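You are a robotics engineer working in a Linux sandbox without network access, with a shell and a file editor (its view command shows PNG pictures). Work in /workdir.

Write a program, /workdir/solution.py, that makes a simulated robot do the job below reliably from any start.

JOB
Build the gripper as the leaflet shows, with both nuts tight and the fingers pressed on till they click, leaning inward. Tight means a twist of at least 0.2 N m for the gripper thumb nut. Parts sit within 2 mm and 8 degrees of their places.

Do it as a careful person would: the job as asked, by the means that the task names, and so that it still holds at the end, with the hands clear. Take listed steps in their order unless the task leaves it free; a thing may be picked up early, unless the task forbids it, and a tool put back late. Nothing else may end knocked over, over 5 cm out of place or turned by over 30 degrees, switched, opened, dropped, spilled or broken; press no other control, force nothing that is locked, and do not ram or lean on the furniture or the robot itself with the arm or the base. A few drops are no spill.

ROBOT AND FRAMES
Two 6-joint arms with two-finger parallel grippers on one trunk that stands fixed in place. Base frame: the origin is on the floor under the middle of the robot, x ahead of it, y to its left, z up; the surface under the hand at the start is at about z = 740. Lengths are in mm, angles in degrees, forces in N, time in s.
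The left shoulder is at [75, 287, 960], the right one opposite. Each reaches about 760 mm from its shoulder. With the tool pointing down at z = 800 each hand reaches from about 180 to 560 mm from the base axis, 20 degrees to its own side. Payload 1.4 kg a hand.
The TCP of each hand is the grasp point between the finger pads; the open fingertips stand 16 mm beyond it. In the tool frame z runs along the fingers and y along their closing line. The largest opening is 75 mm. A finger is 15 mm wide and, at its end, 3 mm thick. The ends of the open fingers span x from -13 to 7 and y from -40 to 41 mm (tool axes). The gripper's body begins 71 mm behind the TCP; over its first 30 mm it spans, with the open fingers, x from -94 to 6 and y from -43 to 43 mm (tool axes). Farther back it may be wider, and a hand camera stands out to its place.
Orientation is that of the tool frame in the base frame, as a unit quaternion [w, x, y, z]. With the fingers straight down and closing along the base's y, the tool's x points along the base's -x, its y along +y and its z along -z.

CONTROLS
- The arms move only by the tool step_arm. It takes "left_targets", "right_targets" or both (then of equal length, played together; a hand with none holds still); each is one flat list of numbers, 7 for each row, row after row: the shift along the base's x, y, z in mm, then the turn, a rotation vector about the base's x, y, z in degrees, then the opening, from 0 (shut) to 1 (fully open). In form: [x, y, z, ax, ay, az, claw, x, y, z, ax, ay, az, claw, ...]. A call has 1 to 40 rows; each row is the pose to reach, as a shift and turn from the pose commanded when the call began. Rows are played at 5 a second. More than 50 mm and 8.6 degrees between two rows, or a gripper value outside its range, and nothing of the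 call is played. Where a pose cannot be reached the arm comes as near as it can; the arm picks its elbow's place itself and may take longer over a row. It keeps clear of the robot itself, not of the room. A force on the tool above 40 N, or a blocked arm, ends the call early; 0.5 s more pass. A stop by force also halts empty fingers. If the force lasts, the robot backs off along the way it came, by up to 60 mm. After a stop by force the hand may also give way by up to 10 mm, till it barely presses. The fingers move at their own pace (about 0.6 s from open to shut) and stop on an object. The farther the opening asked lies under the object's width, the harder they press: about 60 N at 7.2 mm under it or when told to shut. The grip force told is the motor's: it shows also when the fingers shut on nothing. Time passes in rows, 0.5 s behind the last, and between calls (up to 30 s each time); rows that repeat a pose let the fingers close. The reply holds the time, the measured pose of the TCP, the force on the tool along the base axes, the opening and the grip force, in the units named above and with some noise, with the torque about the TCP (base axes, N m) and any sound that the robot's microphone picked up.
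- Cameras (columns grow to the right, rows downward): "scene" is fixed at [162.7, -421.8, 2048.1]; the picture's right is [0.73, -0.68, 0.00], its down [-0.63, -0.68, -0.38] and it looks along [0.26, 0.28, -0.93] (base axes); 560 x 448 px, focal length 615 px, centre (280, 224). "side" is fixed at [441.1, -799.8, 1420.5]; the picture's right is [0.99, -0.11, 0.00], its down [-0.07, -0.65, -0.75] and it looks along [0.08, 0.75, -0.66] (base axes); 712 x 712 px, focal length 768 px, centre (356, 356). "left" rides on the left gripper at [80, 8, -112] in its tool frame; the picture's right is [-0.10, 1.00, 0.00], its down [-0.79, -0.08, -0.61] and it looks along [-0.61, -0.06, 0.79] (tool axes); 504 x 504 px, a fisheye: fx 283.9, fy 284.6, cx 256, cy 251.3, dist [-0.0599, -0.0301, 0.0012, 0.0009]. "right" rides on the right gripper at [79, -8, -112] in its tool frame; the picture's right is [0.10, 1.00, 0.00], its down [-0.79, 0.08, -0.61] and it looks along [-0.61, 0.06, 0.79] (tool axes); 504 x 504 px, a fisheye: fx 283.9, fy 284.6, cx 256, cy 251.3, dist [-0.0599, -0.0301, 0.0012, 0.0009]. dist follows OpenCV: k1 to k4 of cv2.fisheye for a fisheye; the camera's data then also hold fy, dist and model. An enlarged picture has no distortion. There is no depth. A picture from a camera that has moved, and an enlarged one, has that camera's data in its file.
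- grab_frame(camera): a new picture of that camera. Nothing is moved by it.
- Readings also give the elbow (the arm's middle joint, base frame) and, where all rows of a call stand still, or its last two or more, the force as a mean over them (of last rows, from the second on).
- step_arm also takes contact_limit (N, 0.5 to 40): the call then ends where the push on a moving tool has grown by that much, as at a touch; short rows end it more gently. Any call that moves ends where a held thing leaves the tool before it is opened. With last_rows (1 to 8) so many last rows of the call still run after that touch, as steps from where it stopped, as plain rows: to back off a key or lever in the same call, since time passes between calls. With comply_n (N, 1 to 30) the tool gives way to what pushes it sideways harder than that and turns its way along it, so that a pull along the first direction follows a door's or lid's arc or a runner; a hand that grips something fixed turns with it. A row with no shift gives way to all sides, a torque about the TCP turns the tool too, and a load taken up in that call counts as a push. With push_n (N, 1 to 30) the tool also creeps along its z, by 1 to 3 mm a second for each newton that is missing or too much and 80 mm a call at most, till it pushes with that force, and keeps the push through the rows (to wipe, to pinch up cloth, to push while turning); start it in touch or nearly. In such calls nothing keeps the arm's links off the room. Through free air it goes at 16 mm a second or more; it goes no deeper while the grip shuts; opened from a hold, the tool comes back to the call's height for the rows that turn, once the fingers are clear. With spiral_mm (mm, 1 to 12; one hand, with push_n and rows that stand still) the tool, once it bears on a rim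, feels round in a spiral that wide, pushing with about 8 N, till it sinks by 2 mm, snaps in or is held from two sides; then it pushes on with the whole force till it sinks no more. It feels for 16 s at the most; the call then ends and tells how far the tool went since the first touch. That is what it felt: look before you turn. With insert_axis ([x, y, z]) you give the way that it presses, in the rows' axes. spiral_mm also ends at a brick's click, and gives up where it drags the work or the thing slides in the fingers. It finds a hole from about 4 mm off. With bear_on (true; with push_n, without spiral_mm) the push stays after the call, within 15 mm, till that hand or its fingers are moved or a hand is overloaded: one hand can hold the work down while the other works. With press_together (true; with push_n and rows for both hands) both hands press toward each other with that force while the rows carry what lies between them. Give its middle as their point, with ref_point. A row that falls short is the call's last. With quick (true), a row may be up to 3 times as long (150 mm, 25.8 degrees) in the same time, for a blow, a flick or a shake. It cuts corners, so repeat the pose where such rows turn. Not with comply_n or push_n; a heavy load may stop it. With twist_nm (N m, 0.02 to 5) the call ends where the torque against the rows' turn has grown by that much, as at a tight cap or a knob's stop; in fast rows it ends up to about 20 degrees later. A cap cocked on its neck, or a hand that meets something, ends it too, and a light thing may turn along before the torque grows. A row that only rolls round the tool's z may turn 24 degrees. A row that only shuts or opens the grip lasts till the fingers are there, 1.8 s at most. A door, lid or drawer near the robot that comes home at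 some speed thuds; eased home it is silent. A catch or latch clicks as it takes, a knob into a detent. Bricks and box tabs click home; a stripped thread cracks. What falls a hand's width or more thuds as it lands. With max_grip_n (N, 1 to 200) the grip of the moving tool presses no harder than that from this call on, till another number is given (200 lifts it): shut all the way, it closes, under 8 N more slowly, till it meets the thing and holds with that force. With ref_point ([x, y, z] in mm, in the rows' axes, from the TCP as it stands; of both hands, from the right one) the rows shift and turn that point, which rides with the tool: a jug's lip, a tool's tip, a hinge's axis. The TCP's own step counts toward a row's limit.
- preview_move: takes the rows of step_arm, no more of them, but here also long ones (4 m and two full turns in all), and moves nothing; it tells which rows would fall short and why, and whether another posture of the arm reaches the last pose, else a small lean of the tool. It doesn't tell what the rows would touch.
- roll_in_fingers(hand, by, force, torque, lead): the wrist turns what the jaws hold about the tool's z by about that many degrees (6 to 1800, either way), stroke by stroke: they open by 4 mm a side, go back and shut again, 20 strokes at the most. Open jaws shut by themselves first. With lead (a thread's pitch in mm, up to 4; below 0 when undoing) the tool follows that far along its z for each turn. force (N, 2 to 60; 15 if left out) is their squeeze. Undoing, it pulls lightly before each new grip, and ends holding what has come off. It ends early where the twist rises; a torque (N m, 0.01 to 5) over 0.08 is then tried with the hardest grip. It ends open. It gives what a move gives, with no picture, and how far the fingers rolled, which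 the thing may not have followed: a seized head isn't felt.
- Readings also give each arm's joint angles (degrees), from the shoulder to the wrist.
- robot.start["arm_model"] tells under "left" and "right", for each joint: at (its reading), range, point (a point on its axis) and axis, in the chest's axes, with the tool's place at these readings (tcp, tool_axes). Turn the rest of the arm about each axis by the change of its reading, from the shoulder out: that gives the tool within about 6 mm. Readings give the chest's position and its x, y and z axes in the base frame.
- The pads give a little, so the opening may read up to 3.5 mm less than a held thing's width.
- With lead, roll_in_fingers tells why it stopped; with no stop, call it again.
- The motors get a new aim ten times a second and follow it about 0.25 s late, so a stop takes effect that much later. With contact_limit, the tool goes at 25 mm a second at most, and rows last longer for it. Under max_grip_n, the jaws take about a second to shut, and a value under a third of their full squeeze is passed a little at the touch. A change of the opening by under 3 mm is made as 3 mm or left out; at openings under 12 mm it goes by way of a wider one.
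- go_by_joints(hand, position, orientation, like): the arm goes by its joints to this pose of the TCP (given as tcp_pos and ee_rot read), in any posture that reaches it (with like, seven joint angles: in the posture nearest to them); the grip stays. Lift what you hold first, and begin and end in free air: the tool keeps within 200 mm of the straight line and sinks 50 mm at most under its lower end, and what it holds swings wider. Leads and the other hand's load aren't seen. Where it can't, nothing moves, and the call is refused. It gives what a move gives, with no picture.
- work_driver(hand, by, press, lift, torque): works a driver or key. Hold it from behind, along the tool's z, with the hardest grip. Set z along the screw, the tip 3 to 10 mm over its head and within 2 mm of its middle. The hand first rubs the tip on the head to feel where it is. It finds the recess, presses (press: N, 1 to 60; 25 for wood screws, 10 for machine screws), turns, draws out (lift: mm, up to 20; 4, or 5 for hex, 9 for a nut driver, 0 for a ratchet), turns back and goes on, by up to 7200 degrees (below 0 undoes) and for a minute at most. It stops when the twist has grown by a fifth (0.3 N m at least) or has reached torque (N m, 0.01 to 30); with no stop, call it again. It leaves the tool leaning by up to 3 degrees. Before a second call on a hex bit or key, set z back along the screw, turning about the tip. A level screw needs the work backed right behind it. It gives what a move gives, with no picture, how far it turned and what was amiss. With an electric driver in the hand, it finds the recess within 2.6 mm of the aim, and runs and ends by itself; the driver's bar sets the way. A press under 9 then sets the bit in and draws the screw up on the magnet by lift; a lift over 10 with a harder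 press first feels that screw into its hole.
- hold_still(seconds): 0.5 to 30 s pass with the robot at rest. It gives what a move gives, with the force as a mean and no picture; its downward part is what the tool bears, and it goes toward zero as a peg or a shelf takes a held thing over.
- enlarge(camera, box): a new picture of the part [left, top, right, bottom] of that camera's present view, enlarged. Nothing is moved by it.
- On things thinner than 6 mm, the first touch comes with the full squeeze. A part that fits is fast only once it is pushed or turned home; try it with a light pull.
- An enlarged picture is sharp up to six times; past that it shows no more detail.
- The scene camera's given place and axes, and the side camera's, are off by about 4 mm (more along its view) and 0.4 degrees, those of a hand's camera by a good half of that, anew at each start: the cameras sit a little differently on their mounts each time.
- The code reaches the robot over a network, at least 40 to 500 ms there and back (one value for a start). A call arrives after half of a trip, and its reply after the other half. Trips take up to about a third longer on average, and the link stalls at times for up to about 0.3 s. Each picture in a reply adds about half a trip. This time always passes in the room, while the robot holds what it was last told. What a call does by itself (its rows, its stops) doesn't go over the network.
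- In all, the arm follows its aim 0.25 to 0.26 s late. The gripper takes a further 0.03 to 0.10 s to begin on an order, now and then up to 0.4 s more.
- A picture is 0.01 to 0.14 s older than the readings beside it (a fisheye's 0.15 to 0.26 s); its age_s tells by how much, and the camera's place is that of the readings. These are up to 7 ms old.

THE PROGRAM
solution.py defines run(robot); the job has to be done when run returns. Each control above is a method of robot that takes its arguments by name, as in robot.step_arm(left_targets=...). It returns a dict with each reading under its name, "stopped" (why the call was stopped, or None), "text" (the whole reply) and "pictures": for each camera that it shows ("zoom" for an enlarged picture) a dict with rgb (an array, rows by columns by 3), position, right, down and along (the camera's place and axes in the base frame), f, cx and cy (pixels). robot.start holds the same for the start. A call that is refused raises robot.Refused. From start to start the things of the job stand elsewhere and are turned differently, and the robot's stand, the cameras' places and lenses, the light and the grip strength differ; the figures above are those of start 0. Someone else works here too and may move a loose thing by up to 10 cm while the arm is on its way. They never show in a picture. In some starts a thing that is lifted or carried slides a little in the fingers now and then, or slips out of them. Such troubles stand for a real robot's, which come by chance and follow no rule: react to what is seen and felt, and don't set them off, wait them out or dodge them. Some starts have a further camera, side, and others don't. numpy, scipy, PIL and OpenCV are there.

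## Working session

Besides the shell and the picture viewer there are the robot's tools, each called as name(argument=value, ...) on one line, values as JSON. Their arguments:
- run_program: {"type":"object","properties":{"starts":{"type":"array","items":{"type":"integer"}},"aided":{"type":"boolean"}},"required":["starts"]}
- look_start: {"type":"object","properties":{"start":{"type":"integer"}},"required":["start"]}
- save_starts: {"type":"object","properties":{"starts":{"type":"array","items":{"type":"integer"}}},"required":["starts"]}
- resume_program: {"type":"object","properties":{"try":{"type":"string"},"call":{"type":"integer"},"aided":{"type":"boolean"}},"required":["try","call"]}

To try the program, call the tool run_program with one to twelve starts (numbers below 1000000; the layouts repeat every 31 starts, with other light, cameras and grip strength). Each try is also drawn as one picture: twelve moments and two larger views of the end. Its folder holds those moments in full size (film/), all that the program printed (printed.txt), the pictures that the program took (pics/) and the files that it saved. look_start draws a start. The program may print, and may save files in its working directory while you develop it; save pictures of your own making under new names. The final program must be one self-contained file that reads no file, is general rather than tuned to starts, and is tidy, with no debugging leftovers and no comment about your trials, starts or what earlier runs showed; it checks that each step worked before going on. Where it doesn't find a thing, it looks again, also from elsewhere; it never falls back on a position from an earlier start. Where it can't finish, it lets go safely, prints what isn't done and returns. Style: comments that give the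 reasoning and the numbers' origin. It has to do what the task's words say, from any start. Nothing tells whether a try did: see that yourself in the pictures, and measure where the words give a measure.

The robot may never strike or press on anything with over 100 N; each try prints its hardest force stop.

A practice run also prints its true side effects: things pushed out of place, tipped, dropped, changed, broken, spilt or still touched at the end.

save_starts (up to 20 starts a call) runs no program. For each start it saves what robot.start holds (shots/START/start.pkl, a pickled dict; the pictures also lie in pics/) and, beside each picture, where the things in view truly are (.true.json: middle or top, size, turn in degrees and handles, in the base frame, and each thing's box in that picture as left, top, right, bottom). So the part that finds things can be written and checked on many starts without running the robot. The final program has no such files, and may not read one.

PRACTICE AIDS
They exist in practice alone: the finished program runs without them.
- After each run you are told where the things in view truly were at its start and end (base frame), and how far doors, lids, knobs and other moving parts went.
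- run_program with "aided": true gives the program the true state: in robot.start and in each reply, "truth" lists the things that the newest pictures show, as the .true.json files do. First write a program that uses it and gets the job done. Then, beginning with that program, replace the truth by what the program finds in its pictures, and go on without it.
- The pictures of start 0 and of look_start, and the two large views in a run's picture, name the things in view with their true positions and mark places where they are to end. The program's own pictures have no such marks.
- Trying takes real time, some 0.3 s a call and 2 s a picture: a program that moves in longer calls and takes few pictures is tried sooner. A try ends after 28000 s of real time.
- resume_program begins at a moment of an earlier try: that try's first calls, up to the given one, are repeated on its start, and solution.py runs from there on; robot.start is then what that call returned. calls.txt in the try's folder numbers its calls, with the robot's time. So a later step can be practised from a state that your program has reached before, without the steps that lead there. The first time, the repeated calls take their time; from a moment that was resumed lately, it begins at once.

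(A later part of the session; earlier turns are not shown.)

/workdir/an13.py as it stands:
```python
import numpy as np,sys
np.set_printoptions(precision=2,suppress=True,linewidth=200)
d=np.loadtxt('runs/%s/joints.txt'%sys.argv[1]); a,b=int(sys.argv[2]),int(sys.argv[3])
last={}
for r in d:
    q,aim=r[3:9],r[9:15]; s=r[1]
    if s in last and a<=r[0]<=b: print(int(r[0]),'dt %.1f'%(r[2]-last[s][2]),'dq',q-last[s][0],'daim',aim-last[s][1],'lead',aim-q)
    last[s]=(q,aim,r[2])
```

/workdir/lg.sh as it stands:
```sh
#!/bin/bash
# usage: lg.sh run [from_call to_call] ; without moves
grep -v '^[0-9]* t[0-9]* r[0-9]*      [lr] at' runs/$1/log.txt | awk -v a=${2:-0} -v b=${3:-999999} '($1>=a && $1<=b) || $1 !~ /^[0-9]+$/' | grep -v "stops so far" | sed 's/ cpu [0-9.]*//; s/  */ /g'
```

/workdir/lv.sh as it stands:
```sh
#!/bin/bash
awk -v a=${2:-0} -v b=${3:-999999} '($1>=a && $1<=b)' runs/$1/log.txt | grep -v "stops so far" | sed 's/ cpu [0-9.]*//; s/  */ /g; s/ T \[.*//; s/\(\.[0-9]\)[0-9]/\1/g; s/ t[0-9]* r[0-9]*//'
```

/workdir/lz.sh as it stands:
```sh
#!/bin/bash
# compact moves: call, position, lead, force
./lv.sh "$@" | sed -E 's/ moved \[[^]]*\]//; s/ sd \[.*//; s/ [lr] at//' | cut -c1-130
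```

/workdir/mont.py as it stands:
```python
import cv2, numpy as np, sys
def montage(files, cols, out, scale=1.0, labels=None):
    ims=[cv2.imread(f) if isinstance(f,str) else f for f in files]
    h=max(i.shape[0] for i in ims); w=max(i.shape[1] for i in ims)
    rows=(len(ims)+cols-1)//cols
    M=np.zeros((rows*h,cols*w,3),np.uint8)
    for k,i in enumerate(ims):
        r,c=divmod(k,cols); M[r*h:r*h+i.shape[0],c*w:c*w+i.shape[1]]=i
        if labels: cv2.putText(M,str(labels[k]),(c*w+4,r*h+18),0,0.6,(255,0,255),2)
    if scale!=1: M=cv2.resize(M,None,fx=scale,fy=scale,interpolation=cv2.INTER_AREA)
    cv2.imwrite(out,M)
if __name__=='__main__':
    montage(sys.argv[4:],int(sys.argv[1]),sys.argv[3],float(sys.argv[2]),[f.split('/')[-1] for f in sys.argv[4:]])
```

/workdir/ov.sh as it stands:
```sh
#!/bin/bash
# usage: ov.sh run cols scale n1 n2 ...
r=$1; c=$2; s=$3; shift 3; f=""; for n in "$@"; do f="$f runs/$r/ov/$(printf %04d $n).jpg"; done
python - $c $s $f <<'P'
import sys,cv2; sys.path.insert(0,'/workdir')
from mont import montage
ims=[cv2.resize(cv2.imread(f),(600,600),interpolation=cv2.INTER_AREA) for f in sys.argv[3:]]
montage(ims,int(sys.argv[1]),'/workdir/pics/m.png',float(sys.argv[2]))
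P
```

```bash
cd /workdir; ./lz.sh 030_start996 676 770
```

```text
676 m145 slider +0 held q 0.6 n 142 d [0.0 -0.0 0.1 0.4 0.2 0.0]
676 CHECKPOINT 676 held slider
677 [373.6 29.3 874.6] aim+ [-123.6 -274.8 65.3] lead [0.6 -2.3 8.6] p 0.0 w 11.2 F [-0.4 1.6 -2.0]
678 m146 body +5 q 0.7 n 337 d [0.3 0.7 -0.2 0.1 -0.0 0.1]
679 m147 slider +0 held q 0.6 n 141 d [-0.0 0.0 0.0 -0.0 0.0 -0.0]
680 [321.5 28.2 887.0] aim+ [-54.8 -1.6 7.6] lead [-2.4 -2.7 4.2] p 0.0 w 11.2 F [3.7 -2.5 -0.4]
681 [318.3 26.4 879.6] aim+ [-2.0 -0.3 -7.9] lead [-1.3 -1.1 3.6] p 0.0 w 11.2 F [3.1 -4.0 -0.4]
682 [317.8 27.0 871.7] aim+ [0.4 1.2 -7.9] lead [-0.3 -0.4 3.5] p 0.0 w 11.2 F [2.1 -2.4 0.2]
683 [318.5 26.7 866.4] aim+ [-0.7 2.2 -15.9] lead [-2.2 1.6 -6.6] p 0.0 w 11.2 F [1.0 -1.4 2.1]
684 [317.8 27.5 861.4] aim+ [-0.2 0.5 -5.2] lead [-1.9 0.9 -6.2] p 0.0 w 11.2 F [0.3 0.6 1.4]
685 [317.7 27.7 859.2] aim+ [0.2 0.0 -2.3] lead [-1.4 1.0 -6.3] p 0.0 w 11.2 F [-0.4 -0.2 2.1]
686 m148 slider +0 held q 0.6 n 140 d [-0.0 0.0 -0.0 0.0 -0.0 -0.0]
686 m149 body +5 q 0.7 n 140 d [0.3 0.3 0.1 0.0 0.0 0.1]
686 m150 frame +0 q 0.7 n 139 d [0.1 -0.1 0.0 0.2 0.1 0.1]
687 [317.1 27.9 852.1] aim+ [0.5 -0.0 -6.0] lead [-0.5 0.7 -5.4] p 0.0 w 11.2 F [0.0 -0.4 1.2]
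688 [317.6 27.2 849.7] aim+ [0.8 -0.2 -2.0] lead [-0.7 0.7 -5.0] p 0.0 w 11.2 F [-1.8 1.9 1.2]
689 [317.2 27.4 849.0] aim+ [0.5 0.2 0.0] lead [-0.0 0.5 -4.3] p 0.0 w 11.2 F [-1.4 1.5 0.3]
690 [318.0 26.4 848.9] aim+ [1.0 0.1 0.0] lead [0.1 1.6 -4.3] p 0.0 w 11.2 F [-0.3 -0.6 1.3]
691 [318.1 27.4 848.5] aim+ [-0.8 2.1 0.2] lead [-0.6 2.3 -3.6] p 0.0 w 11.2 F [-1.1 0.6 0.8]
692 m151 slider +0 held q 0.6 n 149 d [-0.0 -0.0 -0.0 0.1 0.0 -0.0]
692 m152 body +5 q 0.7 n 142 d [-0.4 0.1 -0.0 0.0 0.0 -0.0]
692 m153 frame +0 q 0.7 n 133 d [-0.2 -0.0 0.0 0.0 0.1 -0.0]
693 [318.4 27.8 846.7] aim+ [0.8 -1.9 -1.8] lead [0.1 0.2 -3.6] p 0.0 w 11.2 F [-0.9 2.1 0.4]
694 [318.5 27.8 846.6] aim+ [0.1 -0.1 -1.5] lead [0.0 0.3 -5.0] p 0.0 w 11.2 F [-2.3 1.2 1.9]
695 [319.0 27.3 844.8] aim+ [-0.0 -0.1 -1.5] lead [-0.3 0.7 -4.7] p 1.2 w 11.2 F [-1.0 0.0 0.8]
696 [319.0 27.4 844.6] aim+ [-0.2 0.0 -1.5] lead [-0.5 0.7 -6.0] p 0.0 w 11.2 F [-1.5 -0.3 1.7]
697 [319.1 27.4 844.5] aim+ [-0.2 0.0 -1.5] lead [-0.9 0.7 -7.4] p 1.0 w 11.2 F [-2.1 0.2 1.8]
698 [319.1 27.5 844.5] aim+ [-0.2 0.0 -1.5] lead [-0.9 0.9 -8.9] p 2.3 w 11.2 F [-0.2 0.3 2.7]
699 [319.3 27.3 844.2] aim+ [-0.2 0.0 -1.5] lead [-1.2 1.0 -10.2] p 3.8 w 11.2 F [-2.5 3.0 3.6]
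700 [319.3 27.3 844.2] aim+ [-0.2 0.0 -1.5] lead [-1.3 1.2 -11.7] p 4.8 w 11.2 F [1.0 -0.5 5.4]
701 [319.2 27.4 843.7] aim+ [-0.1 0.0 -1.5] lead [-1.4 1.3 -12.7] p 6.3 w 11.2 F [-0.7 0.3 5.7]
702 m154 slider +0 held q 0.6 n 141 d [0.0 0.0 0.1 -0.0 -0.0 -0.0]
702 m155 body +5 q 0.6 n 148 d [0.1 0.2 -0.1 0.0 0.0 -0.1]
702 m156 frame +0 q 0.7 n 121 d [0.0 -0.0 -0.1 0.0 -0.1 0.0]
702 touched slider [0.3 0.1 9.5 -0.4 -0.4 -0.2]
703 [319.2 27.2 844.0] aim+ [1.2 -0.1 6.0] lead [-0.4 1.0 -6.9] p 6.8 w 11.2 F [-2.1 -0.5 3.7]
704 [318.9 27.1 844.0] aim+ [-2.9 1.6 -0.0] lead [-3.0 2.6 -7.2] p 2.0 w 11.2 F [1.8 -2.8 2.8]
705 [319.1 27.2 844.1] aim+ [1.0 2.0 -0.2] lead [-2.1 4.2 -7.4] p 2.3 w 11.2 F [-1.9 0.0 2.8]
706 [319.0 27.3 844.1] aim+ [-0.8 0.8 -0.3] lead [-3.2 5.1 -7.9] p 2.6 w 11.2 F [0.9 -2.2 3.0]
707 [319.0 27.4 844.1] aim+ [-1.5 0.4 -0.2] lead [-4.3 5.4 -8.0] p 2.9 w 11.2 F [0.5 -0.7 2.0]
708 [319.0 27.3 844.1] aim+ [1.0 -1.4 -1.7] lead [-3.4 4.3 -9.7] p 3.2 w 11.2 F [1.9 -2.0 3.1]
709 [319.0 27.5 844.0] aim+ [-0.1 0.0 -1.5] lead [-2.9 4.6 -11.0] p 4.7 w 11.2 F [1.5 -1.3 4.6]
710 [319.0 27.4 843.9] aim+ [-0.0 -0.0 -1.5] lead [-3.5 4.0 -12.4] p 6.0 w 11.2 F [-2.8 2.9 4.1]
711 m157 slider +0 held q 0.6 n 141 d [-0.0 -0.0 0.0 -0.0 -0.0 -0.0]
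711 m158 body +5 q 0.6 n 145 d [-0.0 -0.1 0.0 0.0 -0.0 -0.0]
711 m159 frame +0 q 0.7 n 122 d [-0.0 -0.1 -0.0 -0.0 -0.2 0.0]
711 touched slider [0.2 0.3 9.5 -0.5 -0.1 -0.1]
712 [319.1 27.3 844.1] aim+ [3.2 -3.0 5.4] lead [-0.7 1.1 -7.2] p 7.2 w 11.2 F [-1.1 -0.7 2.7]
713 [319.1 27.4 844.1] aim+ [-1.2 2.9 0.0] lead [-2.0 4.0 -7.2] p 2.0 w 11.2 F [-0.1 -0.9 4.0]
714 [318.9 27.5 844.1] aim+ [-0.3 1.1 -0.3] lead [-2.0 4.9 -7.5] p 2.3 w 11.2 F [-0.8 -0.4 3.0]
715 [319.1 27.8 844.0] aim+ [0.0 1.2 -0.3] lead [-2.2 5.8 -7.7] p 2.6 w 11.2 F [-0.8 -1.1 3.6]
716 [319.0 27.9 844.0] aim+ [-0.5 1.0 -0.2] lead [-2.4 6.6 -7.8] p 2.8 w 11.2 F [-1.6 -0.1 3.3]
717 [318.6 28.6 843.9] aim+ [-0.3 1.1 -0.2] lead [-2.4 7.0 -8.1] p 2.7 w 11.2 F [-3.9 3.4 1.6]
718 [319.0 28.4 843.9] aim+ [1.2 -1.4 -1.7] lead [-1.5 6.1 -9.7] p 3.0 w 11.2 F [-3.6 3.8 2.7]
719 [318.9 28.4 843.8] aim+ [-0.1 0.0 -1.5] lead [-1.9 6.3 -11.3] p 4.2 w 11.2 F [-2.5 2.0 3.8]
720 [319.0 28.4 843.8] aim+ [-0.0 0.0 -1.5] lead [-2.2 6.4 -12.7] p 5.7 w 11.2 F [-2.7 2.0 4.0]
721 m160 slider +0 held q 0.6 n 141 d [-0.0 -0.0 -0.1 0.1 -0.0 -0.0]
721 m161 body +5 q 0.6 n 155 d [-0.0 0.6 -0.0 0.0 0.0 -0.1]
721 m162 frame +0 q 0.7 n 120 d [0.0 0.0 -0.0 0.0 -0.1 0.0]
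721 touched slider [0.2 0.7 9.3 -0.3 0.1 0.1]
722 [319.1 28.0 844.0] aim+ [1.8 -5.4 5.8] lead [-0.5 1.2 -7.2] p 7.2 w 11.2 F [-1.8 -0.1 3.0]
723 [319.2 28.0 844.1] aim+ [-0.5 -1.4 -0.2] lead [-0.9 -0.0 -7.5] p 2.0 w 11.2 F [-0.7 -0.2 3.4]
724 [319.2 28.1 844.0] aim+ [-0.7 -1.2 -0.2] lead [-1.1 -0.8 -7.6] p 2.3 w 11.2 F [-2.8 2.5 2.9]
725 [319.4 28.2 844.0] aim+ [-0.4 -1.2 -0.2] lead [-1.0 -1.5 -7.9] p 2.4 w 11.2 F [-1.9 3.0 2.4]
726 [319.2 28.0 844.0] aim+ [-0.5 -1.2 -0.2] lead [-1.3 -2.2 -8.2] p 2.7 w 11.2 F [0.4 0.7 3.2]
727 [318.9 27.6 844.1] aim+ [-0.5 -1.2 -0.2] lead [-1.7 -3.2 -8.6] p 3.0 w 11.2 F [-0.4 1.5 4.5]
728 [318.6 27.3 844.1] aim+ [-0.4 -1.2 -0.2] lead [-1.8 -4.3 -8.8] p 3.3 w 11.2 F [-2.4 4.2 3.5]
729 [318.2 27.0 844.0] aim+ [-0.2 -1.3 -0.2] lead [-1.7 -5.2 -9.2] p 3.6 w 11.2 F [2.0 -0.5 5.5]
730 [318.0 26.7 844.1] aim+ [1.3 5.9 2.4] lead [-1.1 -0.4 -6.6] p 3.9 w 11.2 F [-3.6 4.0 2.5]
731 [317.9 26.7 844.0] aim+ [0.3 -0.3 -1.5] lead [-1.0 -0.7 -8.0] p 2.0 w 11.2 F [-1.1 1.9 3.2]
732 [318.2 26.8 844.1] aim+ [0.3 -0.2 -1.5] lead [-0.3 -0.5 -9.5] p 3.4 w 11.2 F [-1.5 1.5 4.1]
733 [318.2 26.8 844.0] aim+ [0.0 -0.2 -1.5] lead [-0.3 -0.9 -10.9] p 4.9 w 11.2 F [-2.8 2.8 3.9]
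734 [318.3 26.8 843.9] aim+ [0.0 -0.1 -1.5] lead [-0.1 -0.7 -12.3] p 6.2 w 11.2 F [-1.6 2.0 4.9]
735 m163 slider +0 held q 0.6 n 141 d [-0.0 -0.0 0.1 -0.1 0.0 0.0]
735 m164 body +5 q 0.6 n 144 d [-0.2 -0.6 0.1 -0.0 -0.0 -0.0]
735 m165 frame +0 q 0.7 n 118 d [-0.0 -0.1 0.0 -0.0 -0.3 0.0]
735 touched slider [0.0 0.1 9.4 -0.2 0.0 0.0]
736 [318.2 27.0 844.0] aim+ [-0.1 1.8 5.5] lead [-0.7 0.5 -7.3] p 7.5 w 11.2 F [-0.1 0.6 1.9]
737 [318.2 26.9 844.0] aim+ [1.3 0.3 -0.2] lead [0.1 0.3 -7.5] p 2.0 w 11.2 F [-0.9 0.9 3.3]
738 [318.5 27.1 844.0] aim+ [1.3 0.3 -0.2] lead [1.1 0.5 -7.7] p 2.2 w 11.2 F [-2.6 1.7 2.7]
739 [318.9 27.3 844.0] aim+ [1.3 0.1 -0.2] lead [2.1 0.6 -7.9] p 2.3 w 11.2 F [-0.5 -0.3 4.3]
740 [319.1 27.4 843.9] aim+ [1.3 -0.1 -0.2] lead [3.1 0.3 -8.1] p 2.4 w 11.2 F [-2.1 0.0 4.0]
741 [319.7 27.5 844.0] aim+ [1.0 -0.7 -0.2] lead [3.5 -0.2 -8.5] p 2.5 w 11.2 F [0.6 -3.5 5.0]
742 [319.7 27.6 843.9] aim+ [-1.0 -0.7 -1.5] lead [2.7 -0.9 -9.8] p 2.8 w 11.2 F [-2.4 1.8 5.1]
743 [319.7 27.5 843.8] aim+ [-0.1 -0.2 -1.5] lead [2.6 -1.0 -11.2] p 4.2 w 11.2 F [-2.8 3.9 4.5]
744 [319.8 27.5 843.7] aim+ [-0.1 -0.1 -1.5] lead [2.4 -1.2 -12.6] p 5.5 w 11.2 F [-2.4 1.8 4.9]
745 m166 slider +0 held q 0.6 n 141 d [-0.0 -0.0 0.0 -0.3 0.0 -0.1]
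745 m167 body +5 q 0.7 n 148 d [0.4 0.3 -0.0 0.0 0.0 0.0]
745 m168 frame +0 q 0.7 n 121 d [0.1 0.0 -0.0 -0.0 -0.1 0.0]
745 touched slider [0.8 -0.0 9.3 -0.7 0.2 -0.5]
746 [319.8 27.2 843.9] aim+ [-2.8 2.1 5.9] lead [-0.2 0.7 -7.0] p 6.8 w 11.2 F [-0.8 1.0 2.8]
747 [319.6 27.3 844.0] aim+ [-2.9 1.3 0.0] lead [-2.7 2.0 -7.0] p 2.0 w 11.2 F [0.5 -0.2 3.2]
748 [319.6 27.5 844.0] aim+ [-1.3 0.0 -0.3] lead [-3.0 3.1 -7.4] p 2.3 w 11.2 F [3.7 -3.8 5.0]
749 [319.4 27.5 843.9] aim+ [-1.3 -0.0 -0.3] lead [-4.0 3.0 -7.5] p 2.6 w 11.2 F [-1.3 1.2 2.1]
750 [319.0 27.3 844.1] aim+ [-1.3 -0.0 -0.3] lead [-4.9 3.2 -8.0] p 2.8 w 11.2 F [1.9 -0.8 2.8]
751 [318.7 27.4 844.0] aim+ [-1.3 0.0 -0.2] lead [-5.7 3.1 -8.2] p 3.1 w 11.2 F [-0.1 1.4 3.4]
752 [318.6 27.3 844.0] aim+ [-1.3 0.0 -0.2] lead [-7.1 3.4 -8.5] p 3.4 w 11.2 F [1.4 -1.4 4.2]
753 [317.8 27.0 844.3] aim+ [-1.3 0.1 -0.2] lead [-7.5 3.7 -9.2] p 3.7 w 11.2 F [2.5 -2.5 3.2]
754 [318.0 26.8 844.4] aim+ [7.1 -3.0 2.5] lead [-1.3 0.8 -6.8] p 4.0 w 11.2 F [3.0 -2.6 2.5]
755 [317.8 26.8 844.3] aim+ [-0.4 0.2 -1.5] lead [-2.2 0.3 -8.1] p 2.0 w 11.2 F [0.6 -2.0 3.8]
756 [317.7 26.7 844.3] aim+ [-0.3 0.2 -1.5] lead [-2.5 0.4 -9.5] p 3.0 w 11.2 F [1.0 -0.2 3.5]
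757 [317.6 26.7 844.1] aim+ [-0.1 0.2 -1.5] lead [-2.5 0.7 -10.8] p 4.4 w 11.2 F [-0.4 1.6 4.4]
758 [317.6 26.8 843.9] aim+ [-0.1 0.1 -1.5] lead [-2.6 0.9 -12.1] p 5.4 w 11.2 F [0.4 0.2 6.6]
759 [317.7 26.6 843.8] aim+ [-0.0 0.0 -1.5] lead [-2.8 1.0 -13.6] p 6.5 w 11.2 F [-3.0 3.3 5.1]
760 m169 slider +0 held q 0.6 n 141 d [0.0 0.0 0.0 -0.0 -0.0 0.0]
760 m170 body +5 q 0.6 n 147 d [-0.4 -0.3 0.0 -0.0 0.0 -0.1]
760 m171 frame +0 q 0.7 n 117 d [-0.0 -0.1 0.0 -0.0 -0.2 0.0]
760 touched slider [-0.3 0.2 9.3 -0.1 -0.1 0.9]
761 [318.0 26.8 844.0] aim+ [2.3 -0.1 6.5] lead [-1.0 0.3 -7.4] p 7.9 w 11.2 F [-0.6 2.4 2.0]
762 [318.1 27.1 843.9] aim+ [-1.0 2.6 -0.0] lead [-2.1 2.7 -7.5] p 2.0 w 11.2 F [-1.0 -0.9 3.1]
763 [318.3 27.3 844.0] aim+ [0.0 1.2 -0.3] lead [-2.1 3.7 -7.7] p 2.3 w 11.2 F [-1.8 0.6 2.6]
764 [318.6 27.5 843.9] aim+ [-0.0 1.2 -0.3] lead [-2.5 4.9 -8.0] p 2.4 w 11.2 F [-0.4 -1.6 4.1]
765 [318.4 27.7 844.0] aim+ [-0.1 1.2 -0.2] lead [-2.3 5.8 -8.4] p 2.7 w 11.2 F [-2.1 1.4 2.5]
766 [318.4 27.7 844.0] aim+ [-0.0 1.2 -0.2] lead [-2.4 7.0 -8.8] p 3.0 w 11.2 F [-2.4 0.4 3.3]
767 [318.7 28.2 844.1] aim+ [-0.0 1.2 -0.2] lead [-2.8 7.7 -8.9] p 3.3 w 11.2 F [-4.0 1.6 2.6]
768 [319.2 28.5 844.0] aim+ [0.2 1.5 -0.1] lead [-3.3 9.2 -9.0] p 3.6 w 11.2 F [-1.9 -0.6 3.1]
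769 [319.5 28.1 844.1] aim+ [2.9 -8.5 2.2] lead [-0.7 1.7 -6.9] p 3.8 w 11.2 F [-0.4 0.5 2.4]
770 [319.2 28.1 843.9] aim+ [-1.7 2.3 -1.2] lead [-2.1 3.5 -7.8] p 2.0 w 11.2 F [-2.1 3.0 2.1]
```

```bash
cd /workdir; ./lg.sh 030_start996 640 680 | cut -c1-200; ./ov.sh 030_start996 2 1.2 146 149 155 170
```

```text
646 t579 r912 m138 pinion +0 held q 0.69 n 189 d [0.06 -0.01 0.07 -0.08 -0.30 0.01] sd [0.27 0.11 0.43] sw -0.7%
646 t579 r912 m139 body +4 q 0.67 n 280 d [-0.55 -0.11 0.16 0.02 -0.01 -0.26] sd [0.20 0.20 0.19] sw -0.2%
646 t579 r912 m140 servo +0 q 0.74 n 12 d [0.18 -0.57 0.21 0.21 0.05 -0.03] sd [0.30 0.17 0.43] sw -1.0%
646 t579 r912 touched pinion [0.28 -0.23 -1.31 -0.28 -0.52 -0.03]
653 t584 r919 m141 body +5 q 0.69 n 419 d [-0.02 0.76 0.31 0.09 0.02 0.08] sd [0.17 0.17 0.23] sw -0.2%
654 t584 r920 m142 pinion +0 q 0.73 n 198 d [-0.11 -0.35 -0.00 0.10 -0.11 0.24] sd [0.37 0.17 0.71] sw 0.1%
654 t584 r920 BUILT pinion True [-0.05 -0.18 0.02 0.11 -0.11 0.24] False
654 t584 r920 CHECKPOINT 654 step 6 slider 1
654 t584 r920 PLAN slider left cost 0.06 width 12.00 goal 0 tilt 0.01 0.31
656 t590 r926 m143 slider +0 q 0.55 n 448 d [0.16 -0.42 -0.01 -0.02 -0.06 0.04] sd [0.12 0.22 0.37] sw -0.2%
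661 t594 r930 m144 slider +0 q 0.54 n 412 d [0.34 0.01 0.27 -0.01 -0.11 0.00] sd [0.12 0.18 0.27] sw -0.2%
676 t606 r945 m145 slider +0 held q 0.63 n 142 d [0.06 -0.06 0.17 0.43 0.23 0.07] sd [0.14 0.25 0.42] sw -0.4%
676 t606 r945 CHECKPOINT 676 held slider
678 t615 r959 m146 body +5 q 0.70 n 337 d [0.37 0.79 -0.29 0.16 -0.02 0.11] sd [0.19 0.19 0.25] sw -0.2%
679 t615 r960 m147 slider +0 held q 0.63 n 141 d [-0.04 0.01 0.02 -0.00 0.02 -0.04] sd [0.10 0.18 0.31] sw -0.3%
```

View /workdir/pics/m.png

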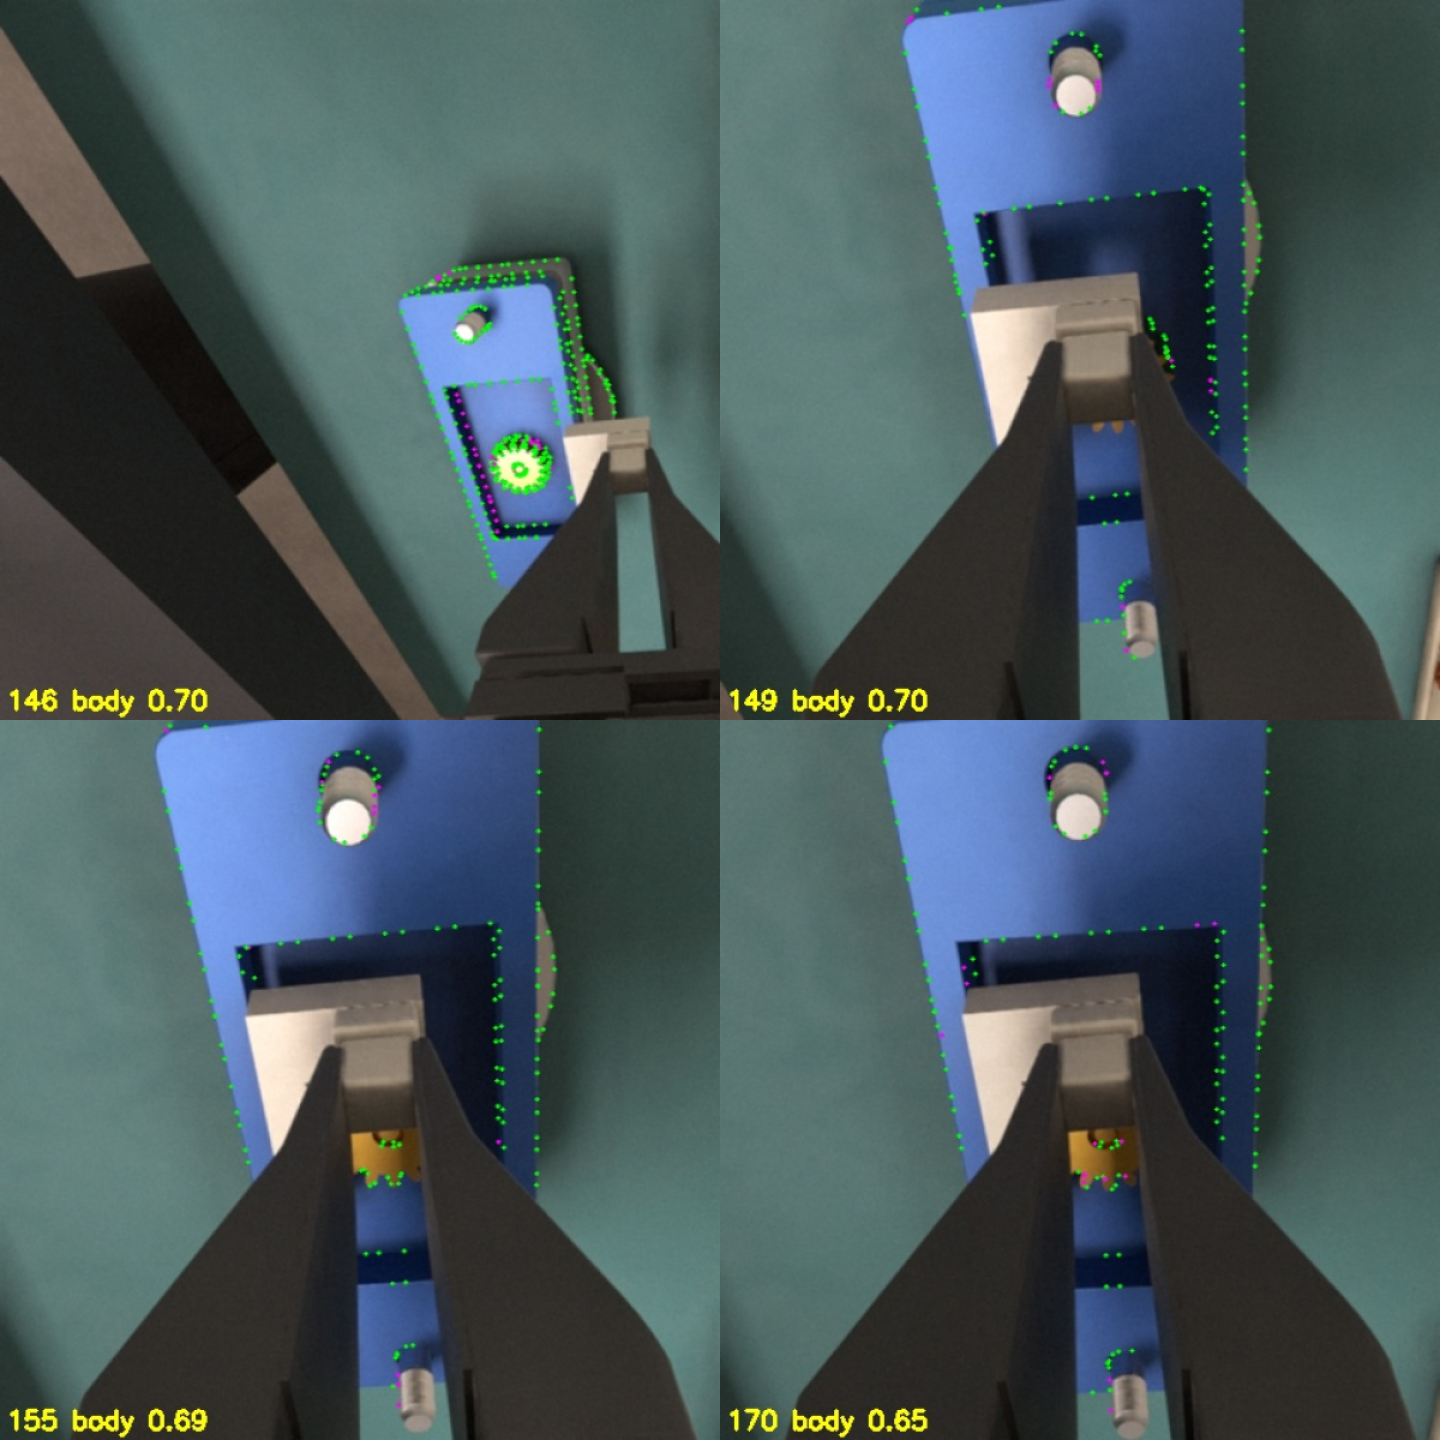

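```bash
cd /workdir; ./lz.sh 030_start996 644 653; ./lz.sh 030_start996 670 676;  ./lz.sh 030_start1002 1535 1556; ./lg.sh 030_start1002 60 83 | cut -c1-170
```

```text
644 [316.8 1.1 816.9] aim+ [-0.2 0.1 -1.4] lead [-2.5 0.8 -11.4] p 3.0 w 25.3 F [2.9 -2.0 5.5]
645 [316.8 1.1 816.7] aim+ [-0.2 0.1 -1.4] lead [-2.8 0.8 -12.7] p 4.5 w 25.3 F [1.1 -1.5 7.7]
646 m138 pinion +0 held q 0.6 n 189 d [0.0 -0.0 0.0 -0.0 -0.3 0.0]
646 m139 body +4 q 0.6 n 280 d [-0.5 -0.1 0.1 0.0 -0.0 -0.2]
646 m140 servo +0 q 0.7 n 12 d [0.1 -0.5 0.2 0.2 0.0 -0.0]
646 touched pinion [0.2 -0.2 -1.3 -0.2 -0.5 -0.0]
647 [316.9 1.4 816.7] aim+ [3.2 -2.6 10.7] lead [1.1 -1.4 -2.7] p 5.5 w 25.3 F [-2.7 2.5 -0.9]
648 [318.3 -0.1 816.3] aim+ [0.0 0.0 0.0] lead [-0.7 0.1 -2.2] p 0.0 w 37.4 F [0.6 -0.6 0.8]
649 [316.5 1.4 817.3] aim+ [0.8 -0.6 12.6] lead [1.2 -3.2 8.9] p 0.0 w 37.4 F [-2.2 1.6 -1.4]
650 [318.0 0.4 825.9] aim+ [0.8 -0.2 9.0] lead [0.3 -2.4 9.0] p 0.0 w 37.4 F [2.8 -3.1 -1.9]
651 [318.6 -0.1 834.7] aim+ [-0.0 0.4 8.3] lead [-0.5 -1.5 8.6] p 0.0 w 37.4 F [1.1 -1.2 -1.1]
652 [316.7 2.0 844.0] aim+ [-0.4 0.9 8.3] lead [0.9 -3.0 7.8] p 0.0 w 37.4 F [-5.5 4.9 -1.7]
653 m141 body +5 q 0.6 n 419 d [-0.0 0.7 0.3 0.0 0.0 0.0]
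670 [494.4 296.8 780.4] aim+ [3.3 0.8 8.2] lead [1.2 1.0 1.9] p 0.0 w 28.4 F [1.9 0.4 -1.5]
671 [494.8 296.7 780.5] aim+ [0.0 0.0 0.0] lead [0.3 0.5 1.9] p 0.0 w 11.2 F [0.5 -0.4 0.2]
672 [493.9 296.6 781.1] aim+ [0.4 0.0 6.3] lead [2.0 0.7 7.3] p 0.0 w 11.2 F [3.6 0.1 -2.1]
673 [494.5 297.3 788.5] aim+ [0.1 0.0 9.4] lead [1.3 0.1 8.5] p 0.0 w 11.2 F [8.6 -0.5 -2.3]
674 [495.1 297.5 798.2] aim+ [-0.0 -1.1 9.9] lead [0.6 -0.6 8.8] p 0.0 w 11.2 F [6.6 0.6 -2.7]
675 [492.7 297.7 809.5] aim+ [-0.3 -0.8 12.2] lead [2.9 -0.1 9.9] p 0.0 w 11.2 F [-0.8 0.5 -2.9]
676 m145 slider +0 held q 0.6 n 142 d [0.0 -0.0 0.1 0.4 0.2 0.0]
676 CHECKPOINT 676 held slider
1535 [304.1 -14.6 877.9] aim+ [0.1 -0.8 -1.9] lead [1.2 -2.6 -4.9] p 0.0 w 19.0 F [-3.0 -4.0 -0.6]
1536 m374 finger +0 held q 0.6 n 215 d [0.0 -0.0 0.0 0.0 -0.0 -0.0]
1536 m375 body +10 q 0.5 n 109 d [-0.1 -1.3 -1.0 -0.1 0.1 -0.0]
1536 m376 slider +0 q 0.6 n 119 d [0.3 -0.2 -0.1 -0.0 0.0 -0.0]
1537 [304.6 -14.5 873.8] aim+ [0.2 -0.3 -5.6] lead [0.8 -2.4 -5.5] p 0.0 w 19.0 F [0.0 0.7 2.5]
1538 [304.2 -15.4 868.8] aim+ [0.0 -0.5 -3.6] lead [1.2 -1.9 -4.1] p 0.0 w 19.0 F [-4.8 -4.0 -0.7]
1539 m377 finger +0 held q 0.6 n 210 d [0.0 -0.0 0.0 0.1 0.0 0.0]
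1539 m378 body +10 q 0.6 n 105 d [-0.6 -0.4 -0.6 -0.2 0.1 0.1]
1539 m379 slider +0 q 0.5 n 83 d [0.2 0.6 0.0 0.1 0.0 -0.0]
1540 [304.8 -15.5 867.2] aim+ [-0.5 0.8 -2.0] lead [0.7 -1.0 -4.1] p 0.0 w 19.0 F [-1.4 0.1 0.9]
1541 [304.5 -15.9 865.3] aim+ [-0.1 0.5 -0.8] lead [1.1 -0.3 -3.0] p 0.0 w 19.0 F [-1.9 -2.9 1.1]
1542 [304.4 -15.9 865.3] aim+ [0.3 0.6 0.0] lead [1.5 0.4 -3.0] p 0.0 w 19.0 F [-2.6 -2.5 0.3]
1543 [305.1 -16.2 865.1] aim+ [0.4 0.7 0.0] lead [1.7 0.7 -3.0] p 0.0 w 19.0 F [-1.6 -2.1 -0.3]
1544 [305.1 -15.5 864.5] aim+ [0.0 0.9 0.0] lead [1.4 1.4 -2.2] p 0.0 w 19.0 F [3.1 4.4 1.9]
1545 [305.2 -15.7 864.2] aim+ [-0.0 0.5 -1.9] lead [1.6 1.8 -3.8] p 0.0 w 19.0 F [-0.6 -1.2 2.5]
1546 [305.2 -15.8 864.0] aim+ [-0.0 0.7 -1.5] lead [1.5 2.5 -5.2] p 0.9 w 19.0 F [0.1 -0.3 3.0]
1547 [305.2 -15.7 864.1] aim+ [-0.0 0.7 -1.5] lead [1.9 2.9 -6.8] p 2.1 w 19.0 F [0.1 0.9 3.5]
1548 [304.9 -15.4 864.0] aim+ [-0.0 0.6 -1.5] lead [2.2 3.2 -8.2] p 3.6 w 19.0 F [-0.7 -1.6 3.2]
1549 [304.7 -15.4 863.7] aim+ [0.3 0.3 -1.5] lead [2.2 3.8 -9.5] p 5.1 w 19.0 F [-1.8 -2.9 4.3]
1550 [304.5 -15.8 863.3] aim+ [0.1 0.2 -1.5] lead [2.4 4.0 -11.0] p 6.1 w 19.0 F [-3.7 -4.6 3.6]
1551 m380 finger +0 held q 0.6 n 210 d [-0.0 -0.1 0.2 0.1 0.1 0.0]
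1551 m381 body +10 q 0.6 n 92 d [-0.2 0.3 -0.1 -0.1 -0.0 0.1]
1551 m382 slider +0 q 0.6 n 50 d [0.1 0.5 0.1 0.2 0.0 0.0]
1551 touched finger [-0.6 -1.9 12.4 0.1 -0.1 -0.4]
1552 [304.7 -16.0 863.5] aim+ [0.1 -2.6 6.8] lead [2.5 1.5 -4.8] p 7.6 w 19.0 F [-3.1 -4.4 0.8]
1553 [304.8 -15.7 863.4] aim+ [0.2 1.2 -0.2] lead [2.1 2.9 -4.9] p 2.0 w 19.0 F [-1.5 -1.4 2.0]
1554 [304.9 -15.7 863.4] aim+ [0.2 1.2 -0.2] lead [2.6 4.0 -5.0] p 2.1 w 19.0 F [-3.0 -4.0 1.4]
1555 [304.9 -15.6 863.3] aim+ [0.2 1.2 -0.2] lead [3.2 4.4 -5.1] p 2.2 w 19.0 F [0.9 -0.5 2.7]
1556 [304.7 -15.4 863.3] aim+ [0.1 1.2 -0.2] lead [3.6 5.5 -5.4] p 2.1 w 19.0 F [-1.8 -3.9 0.4]
63 t78 r110 m24 body +0 q 0.74 n 254 d [-1.34 0.98 -0.53 0.22 0.21 0.09] sd [0.16 0.17 0.32] sw -0.3%
82 t96 r127 TROUBLE the jaws shut to 60.5 mm on the body
82 t96 r127 CHECKPOINT 82 trouble
```

```bash
cd /workdir; python an13.py 030_start1002 1530 1551; python an13.py 030_start996 682 701
```

```text
1532 dt 2.5 dq [-6.57  1.58 -4.67  0.61  0.12 -6.05] daim [-6.8   3.1  -5.75  1.43  0.28 -6.71] lead [-0.08  0.56 -0.58  0.31  0.15 -0.24]
1533 dt 0.9 dq [-0.38  0.45  0.29 -1.12  0.01 -0.45] daim [-0.35  0.48  1.24 -1.64  0.09 -0.36] lead [-0.04  0.58  0.38 -0.21  0.23 -0.15]
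1534 dt 0.9 dq [-0.09  0.15  0.79 -0.51  0.06  0.03] daim [-0.11  0.22  0.75 -0.56  0.09 -0.12] lead [-0.05  0.65  0.33 -0.26  0.26 -0.3 ]
1535 dt 1.0 dq [ 0.14  0.07  0.5  -0.46  0.13 -0.01] daim [-0.05  0.05  0.4  -0.37  0.08 -0.07] lead [-0.25  0.63  0.23 -0.17  0.21 -0.36]
1537 dt 1.4 dq [-0.09  0.37  0.59 -0.85  0.05 -0.01] daim [-0.05  0.65  0.32 -0.6  -0.01 -0.06] lead [-0.21  0.92 -0.04  0.08  0.16 -0.41]
1538 dt 1.0 dq [-0.04  0.72  0.1  -0.14 -0.07 -0.33] daim [-0.04  0.57  0.   -0.13  0.01 -0.06] lead [-0.21  0.76 -0.15  0.09  0.23 -0.14]
1540 dt 1.4 dq [ 0.01  0.31  0.02 -0.12  0.03  0.  ] daim [ 0.16  0.31  0.   -0.19  0.03  0.03] lead [-0.06  0.76 -0.17  0.02  0.24 -0.12]
1541 dt 0.9 dq [ 0.02  0.3  -0.    0.01 -0.03  0.19] daim [ 0.04  0.12  0.   -0.15  0.04  0.37] lead [-0.04  0.58 -0.16 -0.14  0.3   0.06]
1542 dt 0.8 dq [-0.01 -0.01  0.01  0.01 -0.01 -0.06] daim [ 0.03 -0.02  0.   -0.18  0.03  0.03] lead [-0.01  0.56 -0.17 -0.32  0.34  0.15]
1543 dt 0.9 dq [ 0.12  0.05 -0.08 -0.02  0.22 -0.02] daim [ 0.03 -0.02  0.   -0.19  0.03  0.03] lead [-0.1   0.49 -0.09 -0.49  0.15  0.19]
1544 dt 1.1 dq [-0.09  0.06  0.06 -0.2  -0.15  0.09] daim [ 0.06 -0.02  0.   -0.16 -0.02  0.06] lead [ 0.05  0.42 -0.15 -0.45  0.28  0.17]
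1545 dt 0.9 dq [ 0.07  0.05 -0.    0.01  0.08  0.02] daim [ 0.05  0.28  0.   -0.2   0.01  0.05] lead [ 0.04  0.65 -0.15 -0.66  0.21  0.2 ]
1546 dt 0.9 dq [ 0.    0.04 -0.02  0.01  0.    0.  ] daim [ 0.06  0.22  0.   -0.22 -0.01  0.06] lead [ 0.1   0.83 -0.13 -0.9   0.2   0.25]
1547 dt 0.9 dq [ 0.07 -0.02  0.   -0.02 -0.02  0.09] daim [ 0.06  0.22  0.   -0.23 -0.01  0.06] lead [ 0.1   1.07 -0.13 -1.1   0.21  0.22]
1548 dt 0.9 dq [ 0.08  0.02 -0.01 -0.01  0.05  0.09] daim [ 0.06  0.22  0.   -0.2  -0.    0.01] lead [ 0.08  1.27 -0.12 -1.3   0.15  0.15]
1549 dt 0.8 dq [-0.08  0.06 -0.04  0.03 -0.06 -0.09] daim [ 0.02  0.22  0.   -0.18 -0.02 -0.39] lead [ 0.18  1.43 -0.09 -1.5   0.2  -0.15]
1550 dt 0.9 dq [ 0.04  0.11 -0.16  0.15  0.02 -0.11] daim [ 0.01  0.23  0.   -0.17 -0.   -0.01] lead [ 0.15  1.55  0.07 -1.83  0.17 -0.05]
682 dt 0.8 dq [-0.01 -0.24  2.15 -2.51 -0.04  0.09] daim [-0.18 -0.05  1.91 -2.28 -0.    0.14] lead [ 0.1  -1.1   0.81 -0.7   0.12  0.37]
683 dt 0.8 dq [-0.06  0.12  1.16 -1.74  0.24  0.22] daim [-0.04  1.86  1.02 -1.54  0.22  0.13] lead [ 0.12  0.64  0.66 -0.51  0.1   0.29]
684 dt 0.7 dq [-0.08  0.59  0.48 -0.55 -0.02  0.01] daim [-0.04  0.5   0.5  -0.74 -0.02  0.06] lead [ 0.16  0.55  0.68 -0.7   0.1   0.34]
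685 dt 0.8 dq [ 0.03  0.08  0.41 -0.55  0.    0.07] daim [-0.05  0.18  0.27 -0.47 -0.01  0.05] lead [ 0.08  0.65  0.54 -0.63  0.09  0.32]
687 dt 1.1 dq [-0.    0.96  0.19 -0.56 -0.03  0.04] daim [-0.08  0.94  0.   -0.54 -0.01  0.11] lead [ 0.    0.63  0.36 -0.6   0.11  0.4 ]
688 dt 0.8 dq [-0.1   0.38 -0.03 -0.33  0.   -0.01] daim [-0.08  0.3   0.   -0.31  0.01  0.08] lead [ 0.02  0.55  0.38 -0.59  0.11  0.49]
689 dt 0.8 dq [-0.05  0.11  0.01  0.    0.01  0.29] daim [-0.09 -0.    0.   -0.06  0.    0.08] lead [-0.02  0.44  0.37 -0.66  0.11  0.28]
690 dt 0.8 dq [-0.01 -0.02  0.01 -0.33  0.01 -0.01] daim [-0.1  -0.01  0.   -0.1   0.   -0.4 ] lead [-0.12  0.45  0.37 -0.43  0.09 -0.11]
691 dt 0.8 dq [-0.13  0.05  0.06  0.16  0.02 -0.01] daim [-0.1   0.01  0.    0.51 -0.   -0.03] lead [-0.1   0.41  0.31 -0.08  0.07 -0.13]
693 dt 1.1 dq [-0.03  0.3  -0.03 -0.07 -0.05 -0.08] daim [-0.01  0.23  0.   -0.59 -0.22  0.01] lead [-0.08  0.34  0.34 -0.61 -0.1  -0.05]
694 dt 0.8 dq [ 0.02  0.01  0.03 -0.13  0.04  0.01] daim [-0.02  0.23  0.   -0.16 -0.04  0.02] lead [-0.12  0.56  0.31 -0.64 -0.19 -0.05]
695 dt 0.8 dq [ 0.    0.26 -0.   -0.27  0.    0.  ] daim [-0.01  0.23  0.   -0.14 -0.05  0.02] lead [-0.13  0.52  0.31 -0.51 -0.24 -0.03]
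696 dt 0.7 dq [-0.11  0.04 -0.03  0.03 -0.22  0.02] daim [-0.01  0.23  0.   -0.07 -0.05  0.02] lead [-0.03  0.71  0.34 -0.61 -0.08 -0.04]
697 dt 0.8 dq [-0.01 -0.    0.03 -0.06  0.   -0.  ] daim [ 0.02  0.24  0.   -0.07  0.    0.02] lead [-0.    0.95  0.32 -0.62 -0.08 -0.01]
698 dt 0.8 dq [ 0.04 -0.    0.    0.    0.02  0.07] daim [ 0.03  0.24  0.   -0.07  0.    0.02] lead [-0.02  1.18  0.31 -0.69 -0.1  -0.06]
699 dt 0.8 dq [ 0.02  0.1  -0.11  0.1  -0.   -0.12] daim [ 0.03  0.23  0.   -0.08 -0.01  0.02] lead [-0.01  1.32  0.42 -0.87 -0.1   0.08]
700 dt 0.7 dq [ 0.03  0.   -0.   -0.   -0.01  0.01] daim [ 0.02  0.23  0.   -0.08 -0.    0.02] lead [-0.02  1.55  0.42 -0.95 -0.09  0.09]
701 dt 0.8 dq [ 0.01  0.08  0.   -0.05 -0.01  0.  ] daim [ 0.02  0.23  0.   -0.09  0.    0.02] lead [-0.01  1.71  0.42 -0.99 -0.09  0.1 ]
```

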